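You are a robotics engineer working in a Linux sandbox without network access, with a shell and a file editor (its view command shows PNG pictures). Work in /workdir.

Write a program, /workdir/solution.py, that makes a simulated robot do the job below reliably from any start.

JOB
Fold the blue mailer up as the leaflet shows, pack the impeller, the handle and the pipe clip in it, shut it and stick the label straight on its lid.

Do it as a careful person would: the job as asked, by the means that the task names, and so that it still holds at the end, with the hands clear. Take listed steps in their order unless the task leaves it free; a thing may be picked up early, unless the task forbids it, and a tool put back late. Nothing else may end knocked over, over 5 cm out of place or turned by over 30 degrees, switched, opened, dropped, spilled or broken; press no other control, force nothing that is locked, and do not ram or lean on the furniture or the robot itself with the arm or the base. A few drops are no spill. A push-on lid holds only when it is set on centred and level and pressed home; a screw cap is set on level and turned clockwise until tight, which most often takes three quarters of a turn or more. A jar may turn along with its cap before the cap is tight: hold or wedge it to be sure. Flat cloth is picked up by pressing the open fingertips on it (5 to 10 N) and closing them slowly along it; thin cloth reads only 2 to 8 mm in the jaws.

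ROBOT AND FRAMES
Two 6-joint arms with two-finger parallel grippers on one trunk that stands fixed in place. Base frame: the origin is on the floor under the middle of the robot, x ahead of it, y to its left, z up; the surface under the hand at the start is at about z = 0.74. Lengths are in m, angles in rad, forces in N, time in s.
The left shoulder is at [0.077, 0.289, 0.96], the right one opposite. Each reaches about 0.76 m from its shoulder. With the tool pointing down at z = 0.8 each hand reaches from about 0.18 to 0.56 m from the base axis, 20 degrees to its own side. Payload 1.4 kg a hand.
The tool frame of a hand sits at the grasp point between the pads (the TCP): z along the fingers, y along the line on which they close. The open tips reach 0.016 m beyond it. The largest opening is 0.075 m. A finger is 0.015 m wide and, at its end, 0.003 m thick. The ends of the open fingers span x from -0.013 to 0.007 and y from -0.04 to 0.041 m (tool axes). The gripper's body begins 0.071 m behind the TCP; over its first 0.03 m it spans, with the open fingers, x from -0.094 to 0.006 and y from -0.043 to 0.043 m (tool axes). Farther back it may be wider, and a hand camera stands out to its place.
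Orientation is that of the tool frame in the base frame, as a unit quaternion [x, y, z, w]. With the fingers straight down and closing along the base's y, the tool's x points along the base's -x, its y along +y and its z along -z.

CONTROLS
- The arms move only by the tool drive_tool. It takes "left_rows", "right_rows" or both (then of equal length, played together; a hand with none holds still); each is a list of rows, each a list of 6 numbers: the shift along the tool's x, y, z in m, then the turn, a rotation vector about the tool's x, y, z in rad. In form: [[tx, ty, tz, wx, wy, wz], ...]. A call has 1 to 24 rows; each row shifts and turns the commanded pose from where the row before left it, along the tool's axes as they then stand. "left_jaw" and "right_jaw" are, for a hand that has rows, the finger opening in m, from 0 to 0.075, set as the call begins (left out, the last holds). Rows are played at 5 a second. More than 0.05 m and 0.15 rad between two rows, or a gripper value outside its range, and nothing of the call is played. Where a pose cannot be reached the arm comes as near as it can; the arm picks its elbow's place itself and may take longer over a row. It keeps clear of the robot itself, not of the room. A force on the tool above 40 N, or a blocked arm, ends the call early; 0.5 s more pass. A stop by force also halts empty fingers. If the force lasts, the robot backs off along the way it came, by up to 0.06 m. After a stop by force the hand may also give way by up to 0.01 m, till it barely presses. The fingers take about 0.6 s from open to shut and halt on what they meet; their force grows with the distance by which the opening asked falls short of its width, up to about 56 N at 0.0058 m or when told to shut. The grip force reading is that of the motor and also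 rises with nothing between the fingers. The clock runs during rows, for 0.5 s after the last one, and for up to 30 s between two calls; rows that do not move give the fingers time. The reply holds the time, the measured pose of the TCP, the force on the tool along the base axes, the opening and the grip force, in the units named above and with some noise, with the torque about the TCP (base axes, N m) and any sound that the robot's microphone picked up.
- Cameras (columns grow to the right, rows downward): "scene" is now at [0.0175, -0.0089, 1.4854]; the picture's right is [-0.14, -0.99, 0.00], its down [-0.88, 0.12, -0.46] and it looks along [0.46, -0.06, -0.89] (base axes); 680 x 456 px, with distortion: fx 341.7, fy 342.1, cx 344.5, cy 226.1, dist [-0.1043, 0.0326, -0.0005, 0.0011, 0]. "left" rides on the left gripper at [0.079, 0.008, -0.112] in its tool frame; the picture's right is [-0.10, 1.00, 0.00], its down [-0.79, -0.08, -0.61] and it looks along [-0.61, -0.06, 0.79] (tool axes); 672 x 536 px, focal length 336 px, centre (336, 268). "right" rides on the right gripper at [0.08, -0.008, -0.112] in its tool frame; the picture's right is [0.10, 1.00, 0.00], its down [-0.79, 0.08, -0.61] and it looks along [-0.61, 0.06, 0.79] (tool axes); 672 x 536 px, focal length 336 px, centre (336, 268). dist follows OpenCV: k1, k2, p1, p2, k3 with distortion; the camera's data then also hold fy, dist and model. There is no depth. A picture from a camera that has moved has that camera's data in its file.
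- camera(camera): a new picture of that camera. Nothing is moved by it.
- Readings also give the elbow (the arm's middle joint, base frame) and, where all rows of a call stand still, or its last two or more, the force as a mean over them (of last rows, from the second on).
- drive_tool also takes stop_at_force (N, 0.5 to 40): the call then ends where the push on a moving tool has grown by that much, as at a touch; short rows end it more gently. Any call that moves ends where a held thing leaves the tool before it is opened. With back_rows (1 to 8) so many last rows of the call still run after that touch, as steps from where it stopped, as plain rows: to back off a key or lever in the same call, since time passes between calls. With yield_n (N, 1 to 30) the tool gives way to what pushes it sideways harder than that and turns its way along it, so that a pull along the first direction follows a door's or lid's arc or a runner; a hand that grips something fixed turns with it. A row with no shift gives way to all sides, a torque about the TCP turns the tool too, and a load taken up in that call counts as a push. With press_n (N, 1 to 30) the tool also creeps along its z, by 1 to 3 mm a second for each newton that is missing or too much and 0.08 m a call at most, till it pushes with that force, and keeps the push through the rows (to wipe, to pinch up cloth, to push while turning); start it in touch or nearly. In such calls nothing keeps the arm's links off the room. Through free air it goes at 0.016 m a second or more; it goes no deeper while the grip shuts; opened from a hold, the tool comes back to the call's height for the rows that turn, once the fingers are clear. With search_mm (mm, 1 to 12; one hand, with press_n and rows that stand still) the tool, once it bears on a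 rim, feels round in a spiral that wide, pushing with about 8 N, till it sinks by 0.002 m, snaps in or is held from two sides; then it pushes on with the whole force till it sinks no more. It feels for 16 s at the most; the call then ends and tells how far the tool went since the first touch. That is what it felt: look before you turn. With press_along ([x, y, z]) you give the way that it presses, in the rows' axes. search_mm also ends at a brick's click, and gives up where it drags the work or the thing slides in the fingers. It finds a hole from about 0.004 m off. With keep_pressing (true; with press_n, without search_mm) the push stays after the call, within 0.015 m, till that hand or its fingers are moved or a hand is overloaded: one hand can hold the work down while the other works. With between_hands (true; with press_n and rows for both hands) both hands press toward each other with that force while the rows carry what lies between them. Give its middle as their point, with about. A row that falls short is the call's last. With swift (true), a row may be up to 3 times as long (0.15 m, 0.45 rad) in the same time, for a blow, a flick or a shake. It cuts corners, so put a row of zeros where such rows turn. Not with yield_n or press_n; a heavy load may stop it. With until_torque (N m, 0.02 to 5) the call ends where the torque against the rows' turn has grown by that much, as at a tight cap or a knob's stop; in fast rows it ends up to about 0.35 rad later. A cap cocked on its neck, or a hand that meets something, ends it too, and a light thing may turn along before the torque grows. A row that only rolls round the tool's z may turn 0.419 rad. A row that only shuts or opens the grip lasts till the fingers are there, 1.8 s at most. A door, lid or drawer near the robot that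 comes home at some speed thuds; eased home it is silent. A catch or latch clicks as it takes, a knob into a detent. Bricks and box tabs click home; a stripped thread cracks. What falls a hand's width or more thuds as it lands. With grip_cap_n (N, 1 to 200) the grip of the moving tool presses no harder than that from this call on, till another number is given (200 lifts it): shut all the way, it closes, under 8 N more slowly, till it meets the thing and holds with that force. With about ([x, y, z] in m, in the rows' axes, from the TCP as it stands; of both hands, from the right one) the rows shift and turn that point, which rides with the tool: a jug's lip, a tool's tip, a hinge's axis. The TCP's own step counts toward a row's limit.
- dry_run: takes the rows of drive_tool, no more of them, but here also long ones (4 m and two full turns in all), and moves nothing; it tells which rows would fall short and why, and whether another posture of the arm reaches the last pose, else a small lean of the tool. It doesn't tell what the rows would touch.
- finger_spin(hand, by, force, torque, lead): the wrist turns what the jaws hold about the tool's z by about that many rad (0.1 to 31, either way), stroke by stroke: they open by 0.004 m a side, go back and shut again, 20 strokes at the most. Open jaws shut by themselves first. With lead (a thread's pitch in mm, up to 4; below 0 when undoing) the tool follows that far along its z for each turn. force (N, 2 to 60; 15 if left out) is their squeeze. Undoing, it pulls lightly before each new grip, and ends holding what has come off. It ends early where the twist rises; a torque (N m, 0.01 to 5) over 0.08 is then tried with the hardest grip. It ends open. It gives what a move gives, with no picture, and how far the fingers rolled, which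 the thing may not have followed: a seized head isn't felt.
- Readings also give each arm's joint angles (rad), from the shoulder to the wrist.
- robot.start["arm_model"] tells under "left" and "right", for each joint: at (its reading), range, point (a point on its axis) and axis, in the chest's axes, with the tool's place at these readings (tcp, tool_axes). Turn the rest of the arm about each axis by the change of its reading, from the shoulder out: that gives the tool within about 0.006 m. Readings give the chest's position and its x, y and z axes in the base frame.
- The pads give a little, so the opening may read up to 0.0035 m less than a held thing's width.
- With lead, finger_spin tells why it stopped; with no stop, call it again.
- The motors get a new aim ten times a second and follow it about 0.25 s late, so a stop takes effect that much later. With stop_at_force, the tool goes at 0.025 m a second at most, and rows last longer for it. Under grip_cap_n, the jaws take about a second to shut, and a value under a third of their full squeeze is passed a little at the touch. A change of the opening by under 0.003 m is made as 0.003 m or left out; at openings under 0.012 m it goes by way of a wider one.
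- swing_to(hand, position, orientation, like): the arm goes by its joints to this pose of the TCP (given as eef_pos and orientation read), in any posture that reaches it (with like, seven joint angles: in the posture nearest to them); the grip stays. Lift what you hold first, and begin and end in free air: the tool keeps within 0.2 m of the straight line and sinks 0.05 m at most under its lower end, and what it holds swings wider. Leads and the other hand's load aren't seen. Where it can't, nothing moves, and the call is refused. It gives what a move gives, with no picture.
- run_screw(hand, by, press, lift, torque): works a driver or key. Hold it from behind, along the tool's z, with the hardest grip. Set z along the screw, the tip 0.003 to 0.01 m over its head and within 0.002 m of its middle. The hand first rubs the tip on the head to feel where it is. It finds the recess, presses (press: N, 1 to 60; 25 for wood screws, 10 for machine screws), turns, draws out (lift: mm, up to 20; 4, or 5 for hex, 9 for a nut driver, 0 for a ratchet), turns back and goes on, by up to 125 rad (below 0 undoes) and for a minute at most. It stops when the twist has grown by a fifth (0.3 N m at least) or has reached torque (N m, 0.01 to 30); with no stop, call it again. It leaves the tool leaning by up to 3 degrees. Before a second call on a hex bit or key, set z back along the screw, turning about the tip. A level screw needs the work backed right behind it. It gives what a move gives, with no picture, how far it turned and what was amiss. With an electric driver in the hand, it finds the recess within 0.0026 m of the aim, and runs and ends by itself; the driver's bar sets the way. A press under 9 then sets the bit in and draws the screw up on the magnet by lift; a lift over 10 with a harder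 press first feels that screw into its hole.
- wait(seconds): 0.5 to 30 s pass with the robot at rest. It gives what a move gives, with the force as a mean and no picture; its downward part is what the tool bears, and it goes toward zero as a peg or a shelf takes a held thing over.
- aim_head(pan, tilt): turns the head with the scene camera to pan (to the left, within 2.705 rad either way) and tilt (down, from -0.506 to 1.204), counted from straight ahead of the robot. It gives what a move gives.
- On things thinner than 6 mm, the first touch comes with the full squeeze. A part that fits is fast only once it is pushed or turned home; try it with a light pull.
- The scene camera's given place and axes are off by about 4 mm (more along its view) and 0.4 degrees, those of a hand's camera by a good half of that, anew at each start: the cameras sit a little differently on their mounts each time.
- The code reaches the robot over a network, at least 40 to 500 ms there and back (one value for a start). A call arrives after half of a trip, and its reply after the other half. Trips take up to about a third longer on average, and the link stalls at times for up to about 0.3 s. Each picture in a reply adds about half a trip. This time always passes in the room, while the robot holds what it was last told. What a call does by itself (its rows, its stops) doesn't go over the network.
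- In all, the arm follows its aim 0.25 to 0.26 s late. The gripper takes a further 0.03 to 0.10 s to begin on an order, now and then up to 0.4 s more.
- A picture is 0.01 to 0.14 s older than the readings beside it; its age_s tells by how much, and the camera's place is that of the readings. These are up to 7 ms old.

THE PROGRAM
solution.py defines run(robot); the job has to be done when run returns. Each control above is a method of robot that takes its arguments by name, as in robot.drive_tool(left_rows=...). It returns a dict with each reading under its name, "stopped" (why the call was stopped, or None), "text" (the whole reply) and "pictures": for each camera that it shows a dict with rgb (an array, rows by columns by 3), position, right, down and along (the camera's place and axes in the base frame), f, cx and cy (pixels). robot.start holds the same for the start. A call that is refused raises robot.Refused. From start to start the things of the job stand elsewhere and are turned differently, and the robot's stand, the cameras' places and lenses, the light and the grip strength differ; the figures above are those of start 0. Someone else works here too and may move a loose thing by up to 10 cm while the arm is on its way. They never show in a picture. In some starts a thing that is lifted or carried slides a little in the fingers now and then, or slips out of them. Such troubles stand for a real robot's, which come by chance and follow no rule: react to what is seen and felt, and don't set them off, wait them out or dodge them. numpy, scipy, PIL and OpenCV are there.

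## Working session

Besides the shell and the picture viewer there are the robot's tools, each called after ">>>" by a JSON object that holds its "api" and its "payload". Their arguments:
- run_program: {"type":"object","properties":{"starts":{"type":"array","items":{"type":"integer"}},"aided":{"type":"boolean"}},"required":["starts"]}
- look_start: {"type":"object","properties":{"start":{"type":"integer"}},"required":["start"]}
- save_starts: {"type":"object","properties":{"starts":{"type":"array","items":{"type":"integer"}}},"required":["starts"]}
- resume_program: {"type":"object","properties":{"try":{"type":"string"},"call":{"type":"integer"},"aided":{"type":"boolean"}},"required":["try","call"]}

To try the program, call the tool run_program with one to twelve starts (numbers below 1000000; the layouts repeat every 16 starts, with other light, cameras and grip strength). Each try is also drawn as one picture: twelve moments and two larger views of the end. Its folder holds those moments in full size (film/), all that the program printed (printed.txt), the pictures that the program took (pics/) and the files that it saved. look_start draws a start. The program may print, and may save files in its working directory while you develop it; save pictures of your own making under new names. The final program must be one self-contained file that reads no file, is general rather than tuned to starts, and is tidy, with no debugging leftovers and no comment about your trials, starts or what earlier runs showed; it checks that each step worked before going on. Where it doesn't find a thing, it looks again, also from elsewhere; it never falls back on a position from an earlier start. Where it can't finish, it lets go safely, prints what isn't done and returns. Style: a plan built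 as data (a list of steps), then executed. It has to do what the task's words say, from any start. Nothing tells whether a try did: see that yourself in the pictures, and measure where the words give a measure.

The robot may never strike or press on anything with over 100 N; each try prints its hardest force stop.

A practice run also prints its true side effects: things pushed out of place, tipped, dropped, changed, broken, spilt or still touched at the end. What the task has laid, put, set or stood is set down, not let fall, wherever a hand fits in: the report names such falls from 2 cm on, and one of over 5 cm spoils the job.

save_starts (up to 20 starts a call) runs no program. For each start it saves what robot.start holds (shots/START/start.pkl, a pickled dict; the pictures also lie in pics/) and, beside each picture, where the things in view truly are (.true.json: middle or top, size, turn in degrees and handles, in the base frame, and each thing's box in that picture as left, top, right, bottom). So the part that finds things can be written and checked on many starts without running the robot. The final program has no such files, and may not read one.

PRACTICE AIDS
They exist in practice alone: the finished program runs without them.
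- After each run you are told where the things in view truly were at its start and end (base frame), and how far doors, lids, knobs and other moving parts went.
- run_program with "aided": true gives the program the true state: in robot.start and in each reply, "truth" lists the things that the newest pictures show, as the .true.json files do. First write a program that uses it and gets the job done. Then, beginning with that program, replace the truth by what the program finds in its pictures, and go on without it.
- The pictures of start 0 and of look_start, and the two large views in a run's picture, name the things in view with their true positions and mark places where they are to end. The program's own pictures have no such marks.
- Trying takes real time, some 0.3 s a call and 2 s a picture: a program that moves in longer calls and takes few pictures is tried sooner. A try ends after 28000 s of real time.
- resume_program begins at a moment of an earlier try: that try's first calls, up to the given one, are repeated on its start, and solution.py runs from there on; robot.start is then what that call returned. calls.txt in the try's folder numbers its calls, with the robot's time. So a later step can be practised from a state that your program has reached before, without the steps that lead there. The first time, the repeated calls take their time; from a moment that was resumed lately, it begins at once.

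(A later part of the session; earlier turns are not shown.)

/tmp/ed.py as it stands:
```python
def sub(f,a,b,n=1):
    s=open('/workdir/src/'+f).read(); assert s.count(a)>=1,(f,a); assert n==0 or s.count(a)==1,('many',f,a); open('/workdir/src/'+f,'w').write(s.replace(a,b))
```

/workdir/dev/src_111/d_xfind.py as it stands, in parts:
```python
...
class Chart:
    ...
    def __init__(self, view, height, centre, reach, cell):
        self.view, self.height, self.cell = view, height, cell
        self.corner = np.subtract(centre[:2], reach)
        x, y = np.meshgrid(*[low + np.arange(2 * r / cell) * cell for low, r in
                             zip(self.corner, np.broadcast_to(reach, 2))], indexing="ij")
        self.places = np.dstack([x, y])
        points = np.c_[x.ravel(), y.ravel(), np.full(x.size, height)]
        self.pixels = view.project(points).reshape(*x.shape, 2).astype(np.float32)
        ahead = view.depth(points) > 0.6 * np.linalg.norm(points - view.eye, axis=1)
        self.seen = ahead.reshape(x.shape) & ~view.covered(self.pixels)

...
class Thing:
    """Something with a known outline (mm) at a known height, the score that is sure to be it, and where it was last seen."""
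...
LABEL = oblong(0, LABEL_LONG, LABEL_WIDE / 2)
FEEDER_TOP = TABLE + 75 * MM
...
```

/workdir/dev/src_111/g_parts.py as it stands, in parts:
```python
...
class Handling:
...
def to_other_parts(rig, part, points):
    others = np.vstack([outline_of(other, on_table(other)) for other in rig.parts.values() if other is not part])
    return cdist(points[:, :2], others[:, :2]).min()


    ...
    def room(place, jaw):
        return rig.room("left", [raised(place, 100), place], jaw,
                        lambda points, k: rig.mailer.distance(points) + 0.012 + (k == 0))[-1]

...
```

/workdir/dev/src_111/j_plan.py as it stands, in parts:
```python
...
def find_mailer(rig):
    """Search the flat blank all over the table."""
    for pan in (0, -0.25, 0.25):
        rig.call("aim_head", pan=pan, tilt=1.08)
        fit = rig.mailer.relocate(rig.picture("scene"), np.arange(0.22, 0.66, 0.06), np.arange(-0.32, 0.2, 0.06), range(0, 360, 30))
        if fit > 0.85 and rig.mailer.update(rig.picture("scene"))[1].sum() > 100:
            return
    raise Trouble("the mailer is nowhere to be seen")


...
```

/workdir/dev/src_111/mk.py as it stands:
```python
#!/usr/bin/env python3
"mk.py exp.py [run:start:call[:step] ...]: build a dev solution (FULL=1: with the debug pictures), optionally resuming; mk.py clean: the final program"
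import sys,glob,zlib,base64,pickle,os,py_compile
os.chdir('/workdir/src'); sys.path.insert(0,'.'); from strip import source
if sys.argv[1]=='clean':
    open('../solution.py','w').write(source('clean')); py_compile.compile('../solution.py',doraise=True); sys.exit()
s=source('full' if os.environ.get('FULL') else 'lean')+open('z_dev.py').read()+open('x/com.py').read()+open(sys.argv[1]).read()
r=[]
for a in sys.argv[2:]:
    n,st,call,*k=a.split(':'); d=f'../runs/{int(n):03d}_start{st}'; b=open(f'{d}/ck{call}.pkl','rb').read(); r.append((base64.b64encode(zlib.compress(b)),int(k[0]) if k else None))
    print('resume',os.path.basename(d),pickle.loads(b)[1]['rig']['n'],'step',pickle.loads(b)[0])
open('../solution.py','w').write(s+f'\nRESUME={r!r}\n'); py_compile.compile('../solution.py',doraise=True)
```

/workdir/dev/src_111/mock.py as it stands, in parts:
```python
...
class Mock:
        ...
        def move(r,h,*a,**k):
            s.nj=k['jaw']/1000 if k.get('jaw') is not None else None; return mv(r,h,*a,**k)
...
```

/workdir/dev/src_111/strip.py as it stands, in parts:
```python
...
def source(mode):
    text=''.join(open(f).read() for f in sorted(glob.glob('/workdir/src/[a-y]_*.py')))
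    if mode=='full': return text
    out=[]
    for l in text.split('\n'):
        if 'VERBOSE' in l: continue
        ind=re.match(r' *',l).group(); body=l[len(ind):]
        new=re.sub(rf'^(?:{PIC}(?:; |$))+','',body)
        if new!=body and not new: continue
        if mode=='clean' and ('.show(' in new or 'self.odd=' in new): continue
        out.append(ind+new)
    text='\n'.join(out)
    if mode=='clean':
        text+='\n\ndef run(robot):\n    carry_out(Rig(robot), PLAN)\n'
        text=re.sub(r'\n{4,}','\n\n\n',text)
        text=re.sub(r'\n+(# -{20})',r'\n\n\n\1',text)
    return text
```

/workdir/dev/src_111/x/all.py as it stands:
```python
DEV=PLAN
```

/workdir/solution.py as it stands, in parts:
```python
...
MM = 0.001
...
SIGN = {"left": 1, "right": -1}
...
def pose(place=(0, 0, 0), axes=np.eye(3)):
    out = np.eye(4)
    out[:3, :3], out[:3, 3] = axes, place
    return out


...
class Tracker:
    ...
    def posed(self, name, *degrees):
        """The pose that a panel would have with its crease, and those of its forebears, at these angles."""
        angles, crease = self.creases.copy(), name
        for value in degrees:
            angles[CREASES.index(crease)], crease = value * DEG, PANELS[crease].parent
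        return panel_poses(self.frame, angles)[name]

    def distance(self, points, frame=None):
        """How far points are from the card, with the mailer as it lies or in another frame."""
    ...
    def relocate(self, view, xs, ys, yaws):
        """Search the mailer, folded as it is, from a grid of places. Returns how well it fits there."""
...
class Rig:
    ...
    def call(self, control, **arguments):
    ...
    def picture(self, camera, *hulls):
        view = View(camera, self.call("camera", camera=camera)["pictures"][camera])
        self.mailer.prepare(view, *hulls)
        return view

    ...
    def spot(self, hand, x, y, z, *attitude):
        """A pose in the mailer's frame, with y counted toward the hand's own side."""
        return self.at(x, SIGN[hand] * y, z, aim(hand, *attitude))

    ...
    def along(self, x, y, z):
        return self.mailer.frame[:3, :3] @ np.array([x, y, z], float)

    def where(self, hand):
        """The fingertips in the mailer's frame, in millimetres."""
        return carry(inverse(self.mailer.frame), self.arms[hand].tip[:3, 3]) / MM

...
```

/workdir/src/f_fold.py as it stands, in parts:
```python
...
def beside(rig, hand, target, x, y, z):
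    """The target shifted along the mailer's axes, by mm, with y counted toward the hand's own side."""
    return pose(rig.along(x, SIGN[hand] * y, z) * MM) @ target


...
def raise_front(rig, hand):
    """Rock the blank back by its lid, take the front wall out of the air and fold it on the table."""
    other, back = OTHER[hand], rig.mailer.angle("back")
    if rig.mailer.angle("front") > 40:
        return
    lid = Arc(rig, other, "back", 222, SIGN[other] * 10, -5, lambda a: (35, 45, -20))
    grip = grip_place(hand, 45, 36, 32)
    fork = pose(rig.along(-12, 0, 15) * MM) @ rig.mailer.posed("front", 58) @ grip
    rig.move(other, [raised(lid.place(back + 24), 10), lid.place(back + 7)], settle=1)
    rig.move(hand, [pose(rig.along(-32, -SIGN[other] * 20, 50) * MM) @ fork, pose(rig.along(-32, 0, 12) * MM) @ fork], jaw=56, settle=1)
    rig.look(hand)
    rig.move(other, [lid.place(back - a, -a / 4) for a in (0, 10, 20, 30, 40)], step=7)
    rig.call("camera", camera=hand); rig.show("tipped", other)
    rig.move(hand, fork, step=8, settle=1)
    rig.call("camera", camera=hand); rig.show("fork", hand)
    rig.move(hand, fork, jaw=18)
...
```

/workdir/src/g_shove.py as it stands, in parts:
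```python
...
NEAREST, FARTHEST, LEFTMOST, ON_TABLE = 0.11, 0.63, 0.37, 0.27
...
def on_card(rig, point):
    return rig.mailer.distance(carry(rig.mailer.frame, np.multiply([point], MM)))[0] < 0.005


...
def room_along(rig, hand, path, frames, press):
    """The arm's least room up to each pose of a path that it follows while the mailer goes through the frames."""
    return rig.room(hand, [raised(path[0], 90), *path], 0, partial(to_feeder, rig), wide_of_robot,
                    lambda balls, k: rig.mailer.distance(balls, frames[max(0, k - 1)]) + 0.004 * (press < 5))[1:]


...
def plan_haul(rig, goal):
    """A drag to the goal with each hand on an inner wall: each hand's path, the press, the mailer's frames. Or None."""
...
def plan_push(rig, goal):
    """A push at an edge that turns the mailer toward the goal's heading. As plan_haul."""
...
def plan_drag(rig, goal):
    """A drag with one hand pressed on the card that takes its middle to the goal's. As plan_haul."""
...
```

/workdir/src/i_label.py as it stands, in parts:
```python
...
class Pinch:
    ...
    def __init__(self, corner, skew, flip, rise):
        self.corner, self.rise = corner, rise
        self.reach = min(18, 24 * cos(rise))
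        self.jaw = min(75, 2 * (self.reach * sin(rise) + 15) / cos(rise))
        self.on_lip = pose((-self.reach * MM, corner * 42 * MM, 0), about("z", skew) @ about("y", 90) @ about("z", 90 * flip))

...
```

```bash
cd /workdir/src; cat g_parts.py h_shut.py
```

```text
# ---------------------------------------------------------------- the parts

class Handling:
    """How the left hand takes a part (mm, degrees, in the part's frame), and where it goes in the mailer."""

    def __init__(self, at, heading, width, lean, home, tilt, turns):
        self.width, self.lean, self.turns, self.jaw = width, lean, turns, min(75, width + 29)
        self.grips = [pose((0, at * MM, 0), about("z", heading + flip)) for flip in (0, 180)]
        self.round = len(turns) > 3
        self.home = pose(np.multiply(home[:3], MM), about("z", home[3]) @ about("x", tilt)) @ inverse(self.grips[0])


HANDLING = {
    "impeller": Handling(0, 0, 53, 24, (-14, -30, 8, 0), -12, range(0, 360, 30)),
    "handle": Handling(9.5, 0, 11, 20, (41, 0, 13, -90), 27, (0, 25, -25)),
    "pipe clip": Handling(2.5, -90, 41, 24, (-13, 36, 7, 0), 10, (0, 18, -18)),
}
CLEAR_OF_FOLDING = 0.345
SHELF = [(x, y) for y in (0.41, 0.51) for x in (0.44, 0.34, 0.54)]


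def on_table(part):
    return pose((*part.pose[:2, 3], TABLE), part.pose[:3, :3])


def outline_of(part, place):
    return carry(place, np.vstack([outline for outline, _ in part.shapes]))


def to_other_parts(rig, part, points):
    others = np.vstack([outline_of(other, on_table(other)) for other in rig.parts.values() if other is not part])
    return cdist(points[:, :2], others[:, :2]).min()


def is_packed(rig, part):
    return np.all(np.abs(carry(inverse(rig.mailer.frame), part.pose[:3, 3])[:2]) < (0.05, 0.075))


def seen_inside(rig, part):
    """Look down into the open box for a part."""
    for x, y in ((-18, 10), (-10, -25), (-18, 45)):
        rig.move("left", [rig.spot("left", x, y + out, 150, 90, 10, 0) for out in (150 * (rig.where("left")[1] > 150), 0)], jaw=75)
        if part.search(rig.picture("left"), rig.mailer.x[:2], 0.07, 0.45) and is_packed(rig, part):
            return True
    return False


def find_part(rig, part):
    """Look for a part with the head's camera, then with the left hand's from several places."""
    if part.search(rig.picture("scene"), (0.42, 0.15), (0.27, 0.42)):
        return
    if rig.mailer.angle("left outer") > 80 and seen_inside(rig, part):
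        return
    for least, x, y in product((part.sure, part.sure - 0.15), (0.26, 0.41), (0.43, 0.18)):
        place = pose((x, y, 0.94), aim("left", 0, 0))
        if rig.room("left", [place], 75, lambda points, k: rig.mailer.distance(points) - 0.02)[-1] > 0:
            rig.travel("left", place, jaw=75)
            if part.search(rig.picture("left"), (x + 0.08, y), 0.15, least):
                return
    raise Trouble(f"the {part.name} is nowhere to be seen")


def carried(start, end, rise):
    """The way of the fingertips with a part between two places. The hand turns by the front."""
    first, last = (np.arctan2(-m[1, 0], -m[0, 0]) for m in (start, end))
    middle = pose((start + end)[:3, 3] / 2, turn(UP * (last - first) / 2) @ start[:3, :3])
    return [raised(place, rise) for place in (start, middle, end)]


def plan_carry(rig, part, places, leans):
    """The grip on a part, and one of the places for it, that leave the arm most room; or None."""
    how, options = HANDLING[part.name], []

    def room(place, jaw):
        return rig.room("left", [raised(place, 100), place], jaw,
                        lambda points, k: rig.mailer.distance(points) + 0.012 + (k == 0))[-1]

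    for grip, lean in product(how.grips, leans):
        grip = grip @ pose(axes=aim("left", 0, lean))
        fingers = np.outer((1, -1), (0, how.jaw / 2 + 3, 0)) * MM
        for yaw in how.turns:
            start = on_table(part) @ pivot(grip[:3, 3], UP * yaw * DEG) @ grip
            tips = carry(start, fingers)
            spare = min(room(start, how.jaw), to_other_parts(rig, part, tips) - 0.003, rig.mailer.distance(tips).min() + 0.003, 0.015)
            cost = 2e-4 * abs(lean - leans[0]) + 0.002 * start[0, 0] + (0 if how.round else 6e-4 * abs(yaw))
            if spare > 0:
                options.append((spare - cost, len(options), start, grip))
    for *_, start, grip in sorted(options, reverse=True):
        for place in places:
            if room(place @ grip, how.width + 9) > 0:
                return start, place @ grip
    return None


def pick_up(rig, part, plan):
    """Grip the part where it lies now. Returns the fingertips' pose at its new place, or None if it can't go there."""
    how, arm = HANDLING[part.name], rig.arms["left"]

    def has_stayed(before):
        return np.all(np.less(off_by(part.pose, before), (20, 15)))

    for _ in range(4):
        chosen, before = plan(), part.pose
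        if chosen is None:
            return None
        grip, end = inverse(on_table(part)) @ chosen[0], chosen[1]
        rig.travel("left", raised(chosen[0], 100), jaw=how.jaw, settle=1)
        view = rig.picture("left")
        if not (part.search(view, before[:2, 3], 0.03, 0.65) or part.search(view, before[:2, 3], 0.14)):
            part.pose = None
            raise Trouble(f"the {part.name} isn't where it was")
        rig.show(f"  seen {part.score:.2f} {(part.pose-before)[:2,3]*1e3} {off_by(part.pose, before)[1]:.0f} {rig.part(part)}")
        if has_stayed(before):
            before = part.pose
            rig.move("left", raised(on_table(part) @ grip, 34), step=15, settle=1)
            found = part.search(rig.picture("left"), before[:2, 3], 0.005, 0.55)
            rig.show(f"  near {part.score:.2f} {(part.pose-before)[:2,3]*1e3} {off_by(part.pose, before)[1]:.0f} {rig.part(part)}")
            if found and has_stayed(before):
                break
            part.pose = before
    start, part.pose = on_table(part) @ grip, None
    rig.move("left", raised(start, 24), step=10, settle=1)
    rig.move("left", [raised(start, 5), start], step=5, force=[(0, 0, 0), -UP], settle=1)
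    rig.move("left", start, jaw=0, grip_cap_n=22, force=-UP, rest=9)
    rig.call("camera", camera="left"); rig.show(f"  gripped {(arm.tip-start)[:3,3]*1e3} j{arm.jaw*1e3:.1f}/{arm.squeeze:.0f} {rig.part(part)}")
    if not -6 < arm.jaw / MM - how.width < 15:
        raise Trouble(f"the fingers have missed the {part.name}")
    rig.taken_from = start
    return end


def set_down(rig, end):
    arm = rig.arms["left"]
    rig.move("left", raised(end, 12), step=10, settle=2, loaded=True)
    rig.move("left", [raised(end, 3), raised(end, -1)], step=3, force=[(0, 0, 0), -3 * UP], loaded=True)
    rig.call("camera", camera="left"); rig.show(f"  down {(arm.tip-end)[:3,3]*1e3} j{arm.jaw*1e3:.1f}/{arm.squeeze:.0f} {rig.part(rig.last)}")
    rig.taken_from = None
    rig.move("left", end, jaw=min(75, arm.jaw / MM + 9), grip_cap_n=200, rest=4)


def shelve(rig, name):
    """Set a part down aside, turned the way that suits packing."""
    part, how = rig.parts[name], HANDLING[name]
    places = []
    for (x, y), facing in product(SHELF, (30, 100)):
        grip = pose((x, y, TABLE), about("z", facing))
        place = grip @ inverse(how.grips[0])
        if to_other_parts(rig, part, outline_of(part, place)) > 0.03:
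            if rig.room("left", [raised(grip @ pose(axes=aim("left", 0, how.lean)), up) for up in (100, 0)], how.jaw)[-1] > 0.008:
                places.append(place)
    end = pick_up(rig, part, lambda: plan_carry(rig, part, places, (15, 0, 30, -15)))
    if end is None:
        raise Trouble(f"the left hand can't reach the {name}")
    way = carried(rig.arms["left"].goal, end, 32)
    rig.move("left", way[0], step=8, loaded=True)
    rig.move("left", way[1:], step=22, swing=7, loaded=True)
    set_down(rig, end)
    rig.move("left", raised(end, 100), step=15)
    if not part.search(rig.picture("left"), end[:2, 3], 0.05, 0.6):
        raise Trouble(f"the {name} isn't where it was set down")
    rig.show(f"  shelved {part.score:.2f} {rig.part(part)}")


def clear_away(rig, name):
    part = rig.parts[name]
    if part.pose is None:
        find_part(rig, part)
    if outline_of(part, on_table(part))[:, 1].min() < CLEAR_OF_FOLDING:
        shelve(rig, name)


def pack(rig, name):
    """Set a part down on the mailer's floor."""
    part, how = rig.parts[name], HANDLING[name]

    def plan():
        return plan_carry(rig, part, [rig.mailer.frame @ how.home], [how.lean])

    if part.pose is None:
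        find_part(rig, part)
    if is_packed(rig, part):
        return
    end = pick_up(rig, part, plan)
    if end is None:
        shelve(rig, name)
        end = pick_up(rig, part, plan)
    if end is None:
        raise Trouble(f"the left hand can't take the {name} into the mailer")
    local = inverse(rig.mailer.frame) @ end

    def place(up):
        inward = (local[:3, 3] - (-0.035, 0, 0)) * (1, 1, 0) * np.interp(up, [12, 80], [0, 0.5])
        return raised(rig.mailer.frame @ pose(-inward) @ local, up)

    def gate(out):
        return beside(rig, "left", place(80), -15, out - local[1, 3] / MM, 0)

    way = carried(rig.arms["left"].goal, raised(gate(200), -80), 32)
    rig.move("left", way[0], step=10, loaded=True)
    rig.move("left", [*way[1:], gate(150), place(80)], step=22, swing=7, settle=1, loaded=True)
    rig.look("left")
    rig.show(f"  over {rig.part(part)}", "left")
    rig.move("left", [place(76), place(38)], step=10, settle=1, loaded=True)
    rig.mailer.laden.add("base")
    set_down(rig, place(0))
    rig.move("left", [place(38), place(90)], step=12)
    rig.mailer.shaken(4, 2)
    view = rig.picture("left")
    rig.mailer.update(view)
    found = part.search(view, place(0)[:2, 3], 0.04, 0.45) or seen_inside(rig, part)
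    rig.show(f"  packed {found} {part.score:.2f} {rig.part(part)}")
    rig.move("left", raised(gate(240), 20))
    if not (found and is_packed(rig, part)):
        raise Trouble(f"the {name} doesn't show in the box")
# ---------------------------------------------------------------- shutting

def grip_wall(rig, hand):
    """Hold the box by the front end of a side wall."""
    def place(up):
        return rig.spot(hand, -25 - up / 4, 85, 49 + up, 0, 42, -1)

    arm = rig.arms[hand]
    rig.move(hand, [beside(rig, hand, place(90), 0, 40, 0), place(50)], jaw=36, settle=1)
    rig.look(hand)
    rig.move(hand, [place(30), place(0)], step=10, settle=2)
    rig.move(hand, place(0), jaw=7, rest=5)
    rig.show("wall gripped", hand)
    if arm.jaw < 8 * MM or arm.squeeze < 10:
        raise Trouble(f"the {hand} hand has missed the side wall")
    bear_down(rig, hand, 6)
    rig.mailer.shaken(2, 1)
    rig.look(hand)
    rig.mailer.ride(hand)


def fold_tuck(rig, hand):
    """Swing the tuck flap level in a pinch."""
    s = SIGN[hand]
    grip = pose(np.array([270, s * 48, 0]) * MM, about("y", 90) @ aim(hand, 90, 55))

    def place(tuck, lid, back=0):
        return rig.mailer.posed("tuck", tuck, lid) @ grip @ pose((0, 0, -back * MM))

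    def now(back):
        return place(rig.mailer.angle("tuck"), rig.mailer.angle("lid"), back)

    if rig.mailer.angle("tuck") > 35:
        return
    rig.move(hand, [now(110), now(55)], jaw=40, settle=1)
    rig.look(hand)
    rig.move(hand, now(0), step=10, settle=1)
    rig.move(hand, now(0), jaw=0, rest=5)
    rig.move(hand, [place(a, -a / 20) for a in range(10, 101, 9)], force=-UP, swing=5)
    rig.call("camera", camera=hand); rig.show("level", hand)
    rig.wait(5)
    rig.move(hand, [place(a, -2) for a in (85, 70, 55)], swing=5)
    rig.move(hand, place(55, -2), jaw=30, rest=3)
    rig.move(hand, place(55, -2, 70), step=12)
    rig.move(hand, rig.spot(hand, 0, 170, 200, 45, 20, 20))
    rig.mailer.expect("lid", 0, 6)
    kept = rig.measure("tuck", settles(96), -5, 115, hand, "scene")
    if kept is not None and kept < 35:
        raise Trouble("the tuck flap hasn't taken its fold")


def fold_wing(rig, hand):
    """Swing a lid wing under the tuck flap, until it rests square to the lid. A wing that is nearly there only needs a nudge."""
    def attitude(b):
        return np.interp(b, [30, 110], [0, -25]), np.interp(b, [30, 110], [14, 0]), 66

    arc = Arc(rig, hand, hand + " wing", 171, SIGN[hand] * 125, 6, attitude)
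    top, nudge, kept = 156, False, rig.mailer.angle(arc.name)
    if kept > 88.5:
        return
    for _ in range(5):
        start, nudge = min(60, kept - 18), 66 < kept < 84 and not nudge
        rig.move(hand, [beside(rig, hand, arc.place(start), 0, out, up) for out, up in ((70, 40), (48, 12))], jaw=0, settle=1)
        rig.look(hand)
        rig.move(hand, arc.place(start), step=10, settle=1)
        reached = arc.follow(start, 97 if nudge else top)
        rig.wait(1 if nudge else 6)
        arc.back_to(reached, 65)
        rig.picture(hand); rig.show("  backed", hand)
        rig.move(hand, [arc.place(50, 30), rig.spot(hand, -10, 125, 215, 90, 5, -15)])
        rig.mailer.shaken(2, 1)
        rig.mailer.expect("lid", rig.mailer.angle("lid"), 5)
        likely = 92 if nudge else settles(reached)
        kept = rig.measure(arc.name, likely, -12, 110, hand, "scene") or likely
        if kept > 88.5:
            return
        if nudge or kept >= 84:
            top = min(168, top + 7)
    raise Trouble(f"the {arc.name} springs back to {kept:.0f} degrees")


def on_ridge(rig, hand, out, up):
    """The pose that has one fingertip on a side wall's ridge and the other against the wall."""
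    return rig.spot(hand, -out / 3, 89 + out, 63 + up, 0, 28, np.interp(out, (32, 75), (70, 50)))


def pin_box(rig, hand):
    """Hold the box down by the outer edge of a side wall, where the fingers are clear of the lid's wing."""
    rig.travel(hand, on_ridge(rig, hand, 75, 70), jaw=18)
    rig.move(hand, on_ridge(rig, hand, 32, 12), settle=1)
    rig.look(hand)
    rig.move(hand, on_ridge(rig, hand, 8, 7), step=8, settle=2)
    rig.move(hand, on_ridge(rig, hand, -4, 7), step=3, settle=1)
    rig.call("camera", camera=hand); rig.show("near", hand)
    rig.move(hand, [on_ridge(rig, hand, -5, 0)] * 3, step=3, force=np.outer((3, 7, 11), -UP), rest=4)
    rig.mailer.shaken(3, 1.5)
    rig.look(hand)
    rig.show("pinned", hand)
    if rig.where(hand)[2] < 52:
        raise Trouble("the fingers have slipped off the side wall")


def unpin_box(rig, hand):
    rig.move(hand, [rig.arms[hand].goal, on_ridge(rig, hand, 3, 12)], step=4, force=[-3 * UP, (0, 0, 0)])
    rig.move(hand, on_ridge(rig, hand, 75, 70), step=15)
    rig.mailer.shaken(3, 1.5)
    park(rig, hand)


def roof(rig, lid, tuck):
    """The fingertips' places on the tuck flap and on the lid, with these two creases at these angles."""
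    return (carry(rig.mailer.posed("tuck", tuck, lid), np.array([278, 0, -1.5]) * MM),
            carry(rig.mailer.posed("lid", lid), np.array([186, 0, -1.5]) * MM))


def is_shut(rig):
    return rig.mailer.angle("lid") > 85


def shut_lid(rig, hand):
    """With a finger on the lid and one on the tuck flap, fold the flap under and lead it in behind the front wall."""
    arm, shift = rig.arms[hand], np.zeros(3)

    def place(tip, pitch, beside):
        return pose(tip + rig.along(cos(pitch), 0, sin(pitch)) * beside * MM,
                    rig.mailer.frame[:3, :3] @ aim(hand, 90, 25, -pitch))

    def astride_roof(lid, tuck, jaw=None):
        near, far = roof(rig, lid, tuck)
        span = np.linalg.norm(far - near)
        jaw = jaw or span / MM
        return place(near, max(-24, np.arcsin((far - near)[2] / span) / DEG), jaw / 2), jaw

    def lead(target, jaw, force):
        rig.move(hand, pose(shift) @ target, step=5, swing=4, jaw=jaw, force=-force * UP)
        shift[:] = np.clip(shift + 0.5 * (target - arm.tip)[:3, 3], -0.012, 0.012)

    def see(lid, tuck):
        rig.mailer.shaken(1.5, 0.7)
        rig.mailer.expect("lid", lid, 5)
        rig.mailer.expect("tuck", tuck, 7)
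        rig.mailer.update(rig.picture(OTHER[hand]))
        rig.show(f"roof {lid} {tuck} seen {rig.mailer.angle('lid'):.0f} {rig.mailer.angle('tuck'):.0f}+-{rig.mailer.doubt('tuck'):.1f} {shift*1e3}", hand)
        return rig.mailer.angle("tuck")

    def start():
        return astride_roof(rig.mailer.angle("lid"), rig.mailer.angle("tuck"), 72)[0]

    if is_shut(rig):
        return
    rig.move(hand, [beside(rig, hand, start(), 0, 60, 50), raised(start(), 35)], jaw=72, settle=1)
    rig.look(hand)
    rig.move(hand, raised(start(), 8), settle=2)
    low = np.clip(rig.mailer.angle("lid"), 18, 40)
    for lid, tuck in np.linspace((rig.mailer.angle("lid"), rig.mailer.angle("tuck")), (low, 100), 5)[1:]:
        lead(*astride_roof(lid, tuck, 72), tuck / 40)
        rig.picture("right"); rig.show(f"lead {lid:.0f} {tuck:.0f} {shift*1e3}", hand)
    for tuck in (104, 114, 125):
        lead(*astride_roof(low, tuck), 2.5)
        rig.picture("right"); rig.show(f"close {tuck} {shift*1e3}", hand)
    way = [(lid, *astride_roof(lid, 125)) for lid in (27, 36, 44, 51, 58, 64) if lid > low]
    down = [(place(roof(rig, lid, 90)[1], pitch, -jaw / 2), jaw) for lid, pitch, jaw in
            ((68, 18, 46), (73, 8, 60), (80, 5, 74), (87, 5, 74), (94, 5, 74), (94, 5, 74))]
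    jaw = way[0][2]
    for lid, target, _ in way:
        lead(target, jaw, 2)
        if see(lid, 125) < 118 and lid < 50:
            jaw -= 5
    for target, jaw in down:
        lead(target, jaw, 3.5)
        rig.picture("right"); rig.show(f"down {shift*1e3}", hand)
    rig.wait(8)
    rig.move(hand, [raised(arm.tip, 20), raised(arm.tip, 90)], step=8)
    park(rig, hand)
    rig.mailer.expect("tuck", 90, 10)
    rig.mailer.expect("lid", 90, 4)
    rig.mailer.shaken(2, 1)
    rig.mailer.update(rig.picture(OTHER[hand]))
    rig.show(f"shut {rig.mailer.angle('lid'):.0f} {rig.mailer.angle('tuck'):.0f}")
    if not is_shut(rig):
        raise Trouble("the lid doesn't stay shut")
```

```bash
cd /workdir/src; cat > /tmp/e4.py <<'E'
import sys; sys.path.insert(0,'/tmp')
from ed import sub
sub('d_xfind.py','self.view, self.height, self.cell = view, height, cell','self.cell = cell')
sub('i_label.py','self.corner, self.rise = corner, rise\n','self.corner, self.rise, self.last_rise = corner, rise, rise\n')
sub('strip.py',"""'self.odd=' in new): continue""","""'self.odd=' in new or new.startswith('self.force =')): continue
        if mode=='clean': new=new.replace('self.score','score')""")
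E
python3 /tmp/e4.py; grep -n "chart\.\(view\|height\)\|self\.height" *.py | head; ./mk.py clean; python3 /tmp/lint.py; awk 'length>130{print FILENAME":"FNR": "$0}' [a-y]_*.py | grep -v "\.show("; cat c_model.py
```

```text
d_xfind.py:85:        self.name, self.test, self.height, self.sure, self.yaws, self.margin = name, test, height, sure, yaws, margin
d_xfind.py:102:        chart = Chart(view, self.height, centre, np.add(reach, self.radius), 2.5 * MM)
d_xfind.py:104:        chart = Chart(view, self.height, (x, y), self.radius + 0.02, MM)
d_xfind.py:109:            self.pose = pose((x, y, self.height), about("z", yaw))
unused globals ['clear_away', 'run', 'pack']
unused locals to_feeder {'k'}
unused locals wide_of_robot {'k'}
unused attrs {'__init__'}
rig attrs unknown set()
long lines [(890, 136), (1428, 136), (1760, 131), (1802, 134), (2013, 136), (2103, 132), (2482, 132)]
comments []
d_xfind.py:132:     return Thing("label", contrast, FEEDER_TOP, [(feeder, -1), (LABEL, 1), (text, 0), (bar_code, -1)], yaws=range(-48, 49, 6), margin=0)
f_fold.py:304:     rig.move(hand, [pose(rig.along(-32, -SIGN[other] * 20, 50) * MM) @ fork, pose(rig.along(-32, 0, 12) * MM) @ fork], jaw=56, settle=1)
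g_parts.py:44:         rig.move("left", [rig.spot("left", x, y + out, 150, 90, 10, 0) for out in (150 * (rig.where("left")[1] > 150), 0)], jaw=75)
g_parts.py:86:             spare = min(room(start, how.jaw), to_other_parts(rig, part, tips) - 0.003, rig.mailer.distance(tips).min() + 0.003, 0.015)
g_shove.py:88:         if hand not in paths and on_card(rig, spot) and path[0][0, 3] > ON_TABLE and room_along(rig, hand, path, frames, 8)[-1] > 0.004:
g_shove.py:182:         chosen = ((away or turned) and plan_haul(rig, goal)) or (turned and plan_push(rig, goal)) or (away and plan_drag(rig, goal))
j_plan.py:9:         fit = rig.mailer.relocate(rig.picture("scene"), np.arange(0.22, 0.66, 0.06), np.arange(-0.32, 0.2, 0.06), range(0, 360, 30))
# ---------------------------------------------------------------- the mailer

CARD = 3 * MM
LID_TOP = 69.5


def die_line():
    """Each panel of the flat blank: parent, a point and the axis of its crease, outline.

    Millimetres; x runs from the front wall to the lid, y to the left. The outline begins with the
    crease to the parent."""
    panels = {
        "base": (None, None, None, [(-56.5, -88.4), (56.5, -88.4), (56.5, 88.4), (-56.5, 88.4)]),
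        "front": ("base", (-56.5, 0), (0, 1), [(-56.5, -85), (-56.5, 85), (-124, 85), (-124, -85)]),
        "back": ("base", (56.5, 0), (0, -1), [(56.5, 85), (56.5, -85), (124.5, -85), (124.5, 85)]),
        "lid": ("back", (124.5, 0), (0, -1), [(124.5, 77.5), (124.5, -77.5), (234.3, -77.5), (234.3, 77.5)]),
        "tuck": ("lid", (234.3, 0), (0, -1), [(234.3, 72.6), (234.3, -72.6), (276, -72.6), (290, -66.7),
                                              (295.8, -52.6), (295.8, 52.6), (290, 66.7), (276, 72.6)]),
    }
    ear = [(60, 85), (121, 85), (121, 111), (106, 137), (60, 137)]
    sided = {
        "outer": ("base", [(-58, 88.4), (58, 88.4), (58, 156.5), (-58, 156.5)]),
        "top": ("{} outer", [(-54, 156.5), (54, 156.5), (54, 163.2), (-54, 163.2)]),
        "inner": ("{} top", [(-53.7, 163.2), (53.7, 163.2), (51, 228.5), (-51, 228.5)]),
        "front ear": ("front", [(-x, y) for x, y in ear]),
        "back ear": ("back", ear),
        "wing": ("lid", [(126, 77.5), (226.6, 77.5), (207, 135.7), (172, 135.7), (153, 122), (137, 102)]),
    }
    for side, s in SIGN.items():
        for name, (parent, outline) in sided.items():
            panels[f"{side} {name}"] = (parent.format(side), (0, s * outline[0][1]), (s, 0),
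                                        [(x, s * y) for x, y in outline])
    return panels


class Panel:
    def __init__(self, name, parent, point, axis, outline):
        self.name, self.parent = name, parent
        if parent:
            self.point, self.axis = np.r_[point, 0] * MM, np.r_[axis, 0.0]
        self.corners = np.c_[outline, np.zeros(len(outline))] * MM
        sides = np.roll(self.corners, -1, 0) - self.corners
        self.normals = np.cross(sides, (0, 0, 1)) / np.linalg.norm(sides, axis=1)[:, None]
        self.normals *= np.sign((self.corners[0] - self.corners.mean(0)) @ self.normals[0])
        self.reach = (self.normals * self.corners).sum(1)
        rim = []
        for k, (corner, side) in enumerate(zip(self.corners, sides)):
            n = max(1, int(np.linalg.norm(side) / 0.004))
            rim += [(*(corner + side * (i + 0.5) / n), *self.normals[k]) for i in range(n)]
        self.rim = np.array(rim)


PANELS = {name: Panel(name, *data) for name, data in die_line().items()}
CREASES = list(PANELS)[1:]


def rim_points():
    """Points along all outlines: place, outward normal, panel, whether the card is cut there."""
    rim = np.vstack([p.rim for p in PANELS.values()])
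    owner = np.concatenate([np.full(len(p.rim), k) for k, p in enumerate(PANELS.values())])
    beyond = rim[:, :3] + rim[:, 3:] * 0.5 * MM
    cut = ~np.any([(beyond @ p.normals.T < p.reach).all(1) for p in PANELS.values()], 0)
    keep = ~((rim[:, 0] < -0.12) & (np.abs(rim[:, 1]) < 0.013))
    keep &= ~((np.abs(rim[:, 1]) > 0.228) & (np.abs(np.abs(rim[:, 0]) - 0.029) < 0.012))
    return rim[keep, :3], rim[keep, 3:], owner[keep], cut[keep]


def hangs_on(name, crease):
    return name is not None and (name == crease or hangs_on(PANELS[name].parent, crease))


RIM, RIM_OUT, RIM_PANEL, RIM_CUT = rim_points()
RIM_MOVED = np.array([[hangs_on(name, crease) for crease in CREASES] for name in PANELS])[RIM_PANEL]


def panel_poses(frame, angles):
    poses = {"base": frame @ pose((0, 0, CARD / 2))}
    for name, angle in zip(CREASES, angles):
        panel = PANELS[name]
        poses[name] = poses[panel.parent] @ pivot(panel.point, panel.axis * angle)
    return poses


def first_hit(poses, eye, points):
    """Where the rays from the eye through the points first meet the card (1 is at the point)."""
    nearest = np.full(len(points), np.inf)
    for name, m in poses.items():
        panel, origin, rays = PANELS[name], (eye - m[:3, 3]) @ m[:3, :3], (points - eye) @ m[:3, :3]
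        t = (np.copysign(CARD / 2, origin[2]) - origin[2]) / (rays[:, 2] + 1e-12)
        inside = ((origin + t[:, None] * rays) @ panel.normals.T < panel.reach).all(1) & (t > 0)
        nearest = np.where(inside, np.minimum(nearest, t), nearest)
    return nearest
```

```bash
cd /workdir/src; cat > /tmp/e5.py <<'E'
import sys; sys.path.insert(0,'/tmp')
from ed import sub
sub('d_xfind.py','''    return Thing("label", contrast, FEEDER_TOP, [(feeder, -1), (LABEL, 1), (text, 0), (bar_code, -1)], yaws=range(-48, 49, 6), margin=0)''',
'''    shapes = [(feeder, -1), (LABEL, 1), (text, 0), (bar_code, -1)]
    return Thing("label", contrast, FEEDER_TOP, shapes, yaws=range(-48, 49, 6), margin=0)''')
sub('f_fold.py','''    rig.move(hand, [pose(rig.along(-32, -SIGN[other] * 20, 50) * MM) @ fork, pose(rig.along(-32, 0, 12) * MM) @ fork], jaw=56, settle=1)''',
'''    rig.move(hand, [beside(rig, hand, fork, -32, out, up) for out, up in ((20, 50), (0, 12))], jaw=56, settle=1)''')
sub('f_fold.py','''    fork = pose(rig.along(-12, 0, 15) * MM) @ rig.mailer.posed("front", 58) @ grip''','''    fork = beside(rig, hand, rig.mailer.posed("front", 58) @ grip, -12, 0, 15)''')
sub('g_parts.py','''        rig.move("left", [rig.spot("left", x, y + out, 150, 90, 10, 0) for out in (150 * (rig.where("left")[1] > 150), 0)], jaw=75)''',
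'''        detour = 150 * (rig.where("left")[1] > 150)
        rig.move("left", [rig.spot("left", x, y + out, 150, 90, 10, 0) for out in (detour, 0)], jaw=75)''')
sub('g_parts.py','''            spare = min(room(start, how.jaw), to_other_parts(rig, part, tips) - 0.003, rig.mailer.distance(tips).min() + 0.003, 0.015)''',
'''            spare = min(0.015, room(start, how.jaw), to_other_parts(rig, part, tips) - 0.003,
                        rig.mailer.distance(tips).min() + 0.003)''')
sub('g_shove.py','''        if hand not in paths and on_card(rig, spot) and path[0][0, 3] > ON_TABLE and room_along(rig, hand, path, frames, 8)[-1] > 0.004:
''','''        can_press = hand not in paths and on_card(rig, spot) and path[0][0, 3] > ON_TABLE
        if can_press and room_along(rig, hand, path, frames, 8)[-1] > 0.004:
''')
sub('g_shove.py','''        chosen = ((away or turned) and plan_haul(rig, goal)) or (turned and plan_push(rig, goal)) or (away and plan_drag(rig, goal))
''','''        planners = ((away or turned, plan_haul), (turned, plan_push), (away, plan_drag))
        chosen = next(filter(None, (planner(rig, goal) for needed, planner in planners if needed)), None)
''')
sub('j_plan.py','''    for pan in (0, -0.25, 0.25):
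        rig.call("aim_head", pan=pan, tilt=1.08)
        fit = rig.mailer.relocate(rig.picture("scene"), np.arange(0.22, 0.66, 0.06), np.arange(-0.32, 0.2, 0.06), range(0, 360, 30))
''','''    grid = np.arange(0.22, 0.66, 0.06), np.arange(-0.32, 0.2, 0.06), range(0, 360, 30)
    for pan in (0, -0.25, 0.25):
        rig.call("aim_head", pan=pan, tilt=1.08)
        fit = rig.mailer.relocate(rig.picture("scene"), *grid)
''')
E
python3 /tmp/e5.py; ./mk.py x/all.py; python3 mock.py 15 | cut -c1-200; ./mk.py clean; python3 /tmp/lint.py; cp /workdir/solution.py /workdir/dev/clean_112.py
```

```text
== 4 step_back @51 l:bent -3@51-51(-23,-464,160)
== 5 lay_out @55 r:bent -5@79-79(65,205,160) l:bent -4@168-168(254,-85,160)
stroke right 9 [30.  0.  3.] [ 5.   0.  -8.7] to [439.4  46. ] -172 #55 
stroke right 3 [ 69. 205.   0.] [  0.   0. -10.] to [471.7  72.8] -155 #70 
stroke left 3 [ -69. -205.    0.] [ 1.3 -2.2 -9.7] to [404.6  54.6] -128 #82 
stroke left 3 [-83. 154.   0.] [ 5.   0.  -8.7] to [341.   90.2] -111 #96 
stroke left 3 [ 69. 205.   0.] [ 5.   0.  -8.7] to [328.  144.5] -89 #108 
stroke left 9 [30.  0.  3.] [ 2.2 -1.3 -9.7] to [381.2  95.4] -89 #121 
stroke left 3 [ 69. 205.   0.] [ 5.   0.  -8.7] to [301.4 170.5] -44 #132 
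stroke left 3 [-83. 154.   0.] [ 1.3 -2.2 -9.7] to [270.9 132.6] -33 #149 
stroke left 3 [256.  -89.6   0. ] [ 2.2 -1.3 -9.7] to [278.1 146.3] -22 #160 
stroke left 3 [ 69. 205.   0.] [ 1.3 -2.2 -9.7] to [223.5 134.4] 0 #171 
stroke left 9 [180.   0.   3.] [ 2.6  0.  -9.7] to [325.  38.] 0 #184 
stroke left 8 [ 30. 200.   3.] [ 0.9 -1.4 -9.9] to [420.  75.] 0 #281 
stroke right 8 [  30. -200.    3.] [ 0.9  1.4 -9.9] to [420.  75.] 0 #285 
== 43 fold_tuck right @560 r:bent -6@564-564(32,-48,176)
unused globals ['pack', 'run', 'clear_away']
unused locals to_feeder {'k'}
unused locals wide_of_robot {'k'}
unused attrs {'__init__'}
rig attrs unknown set()
long lines []
comments []
```

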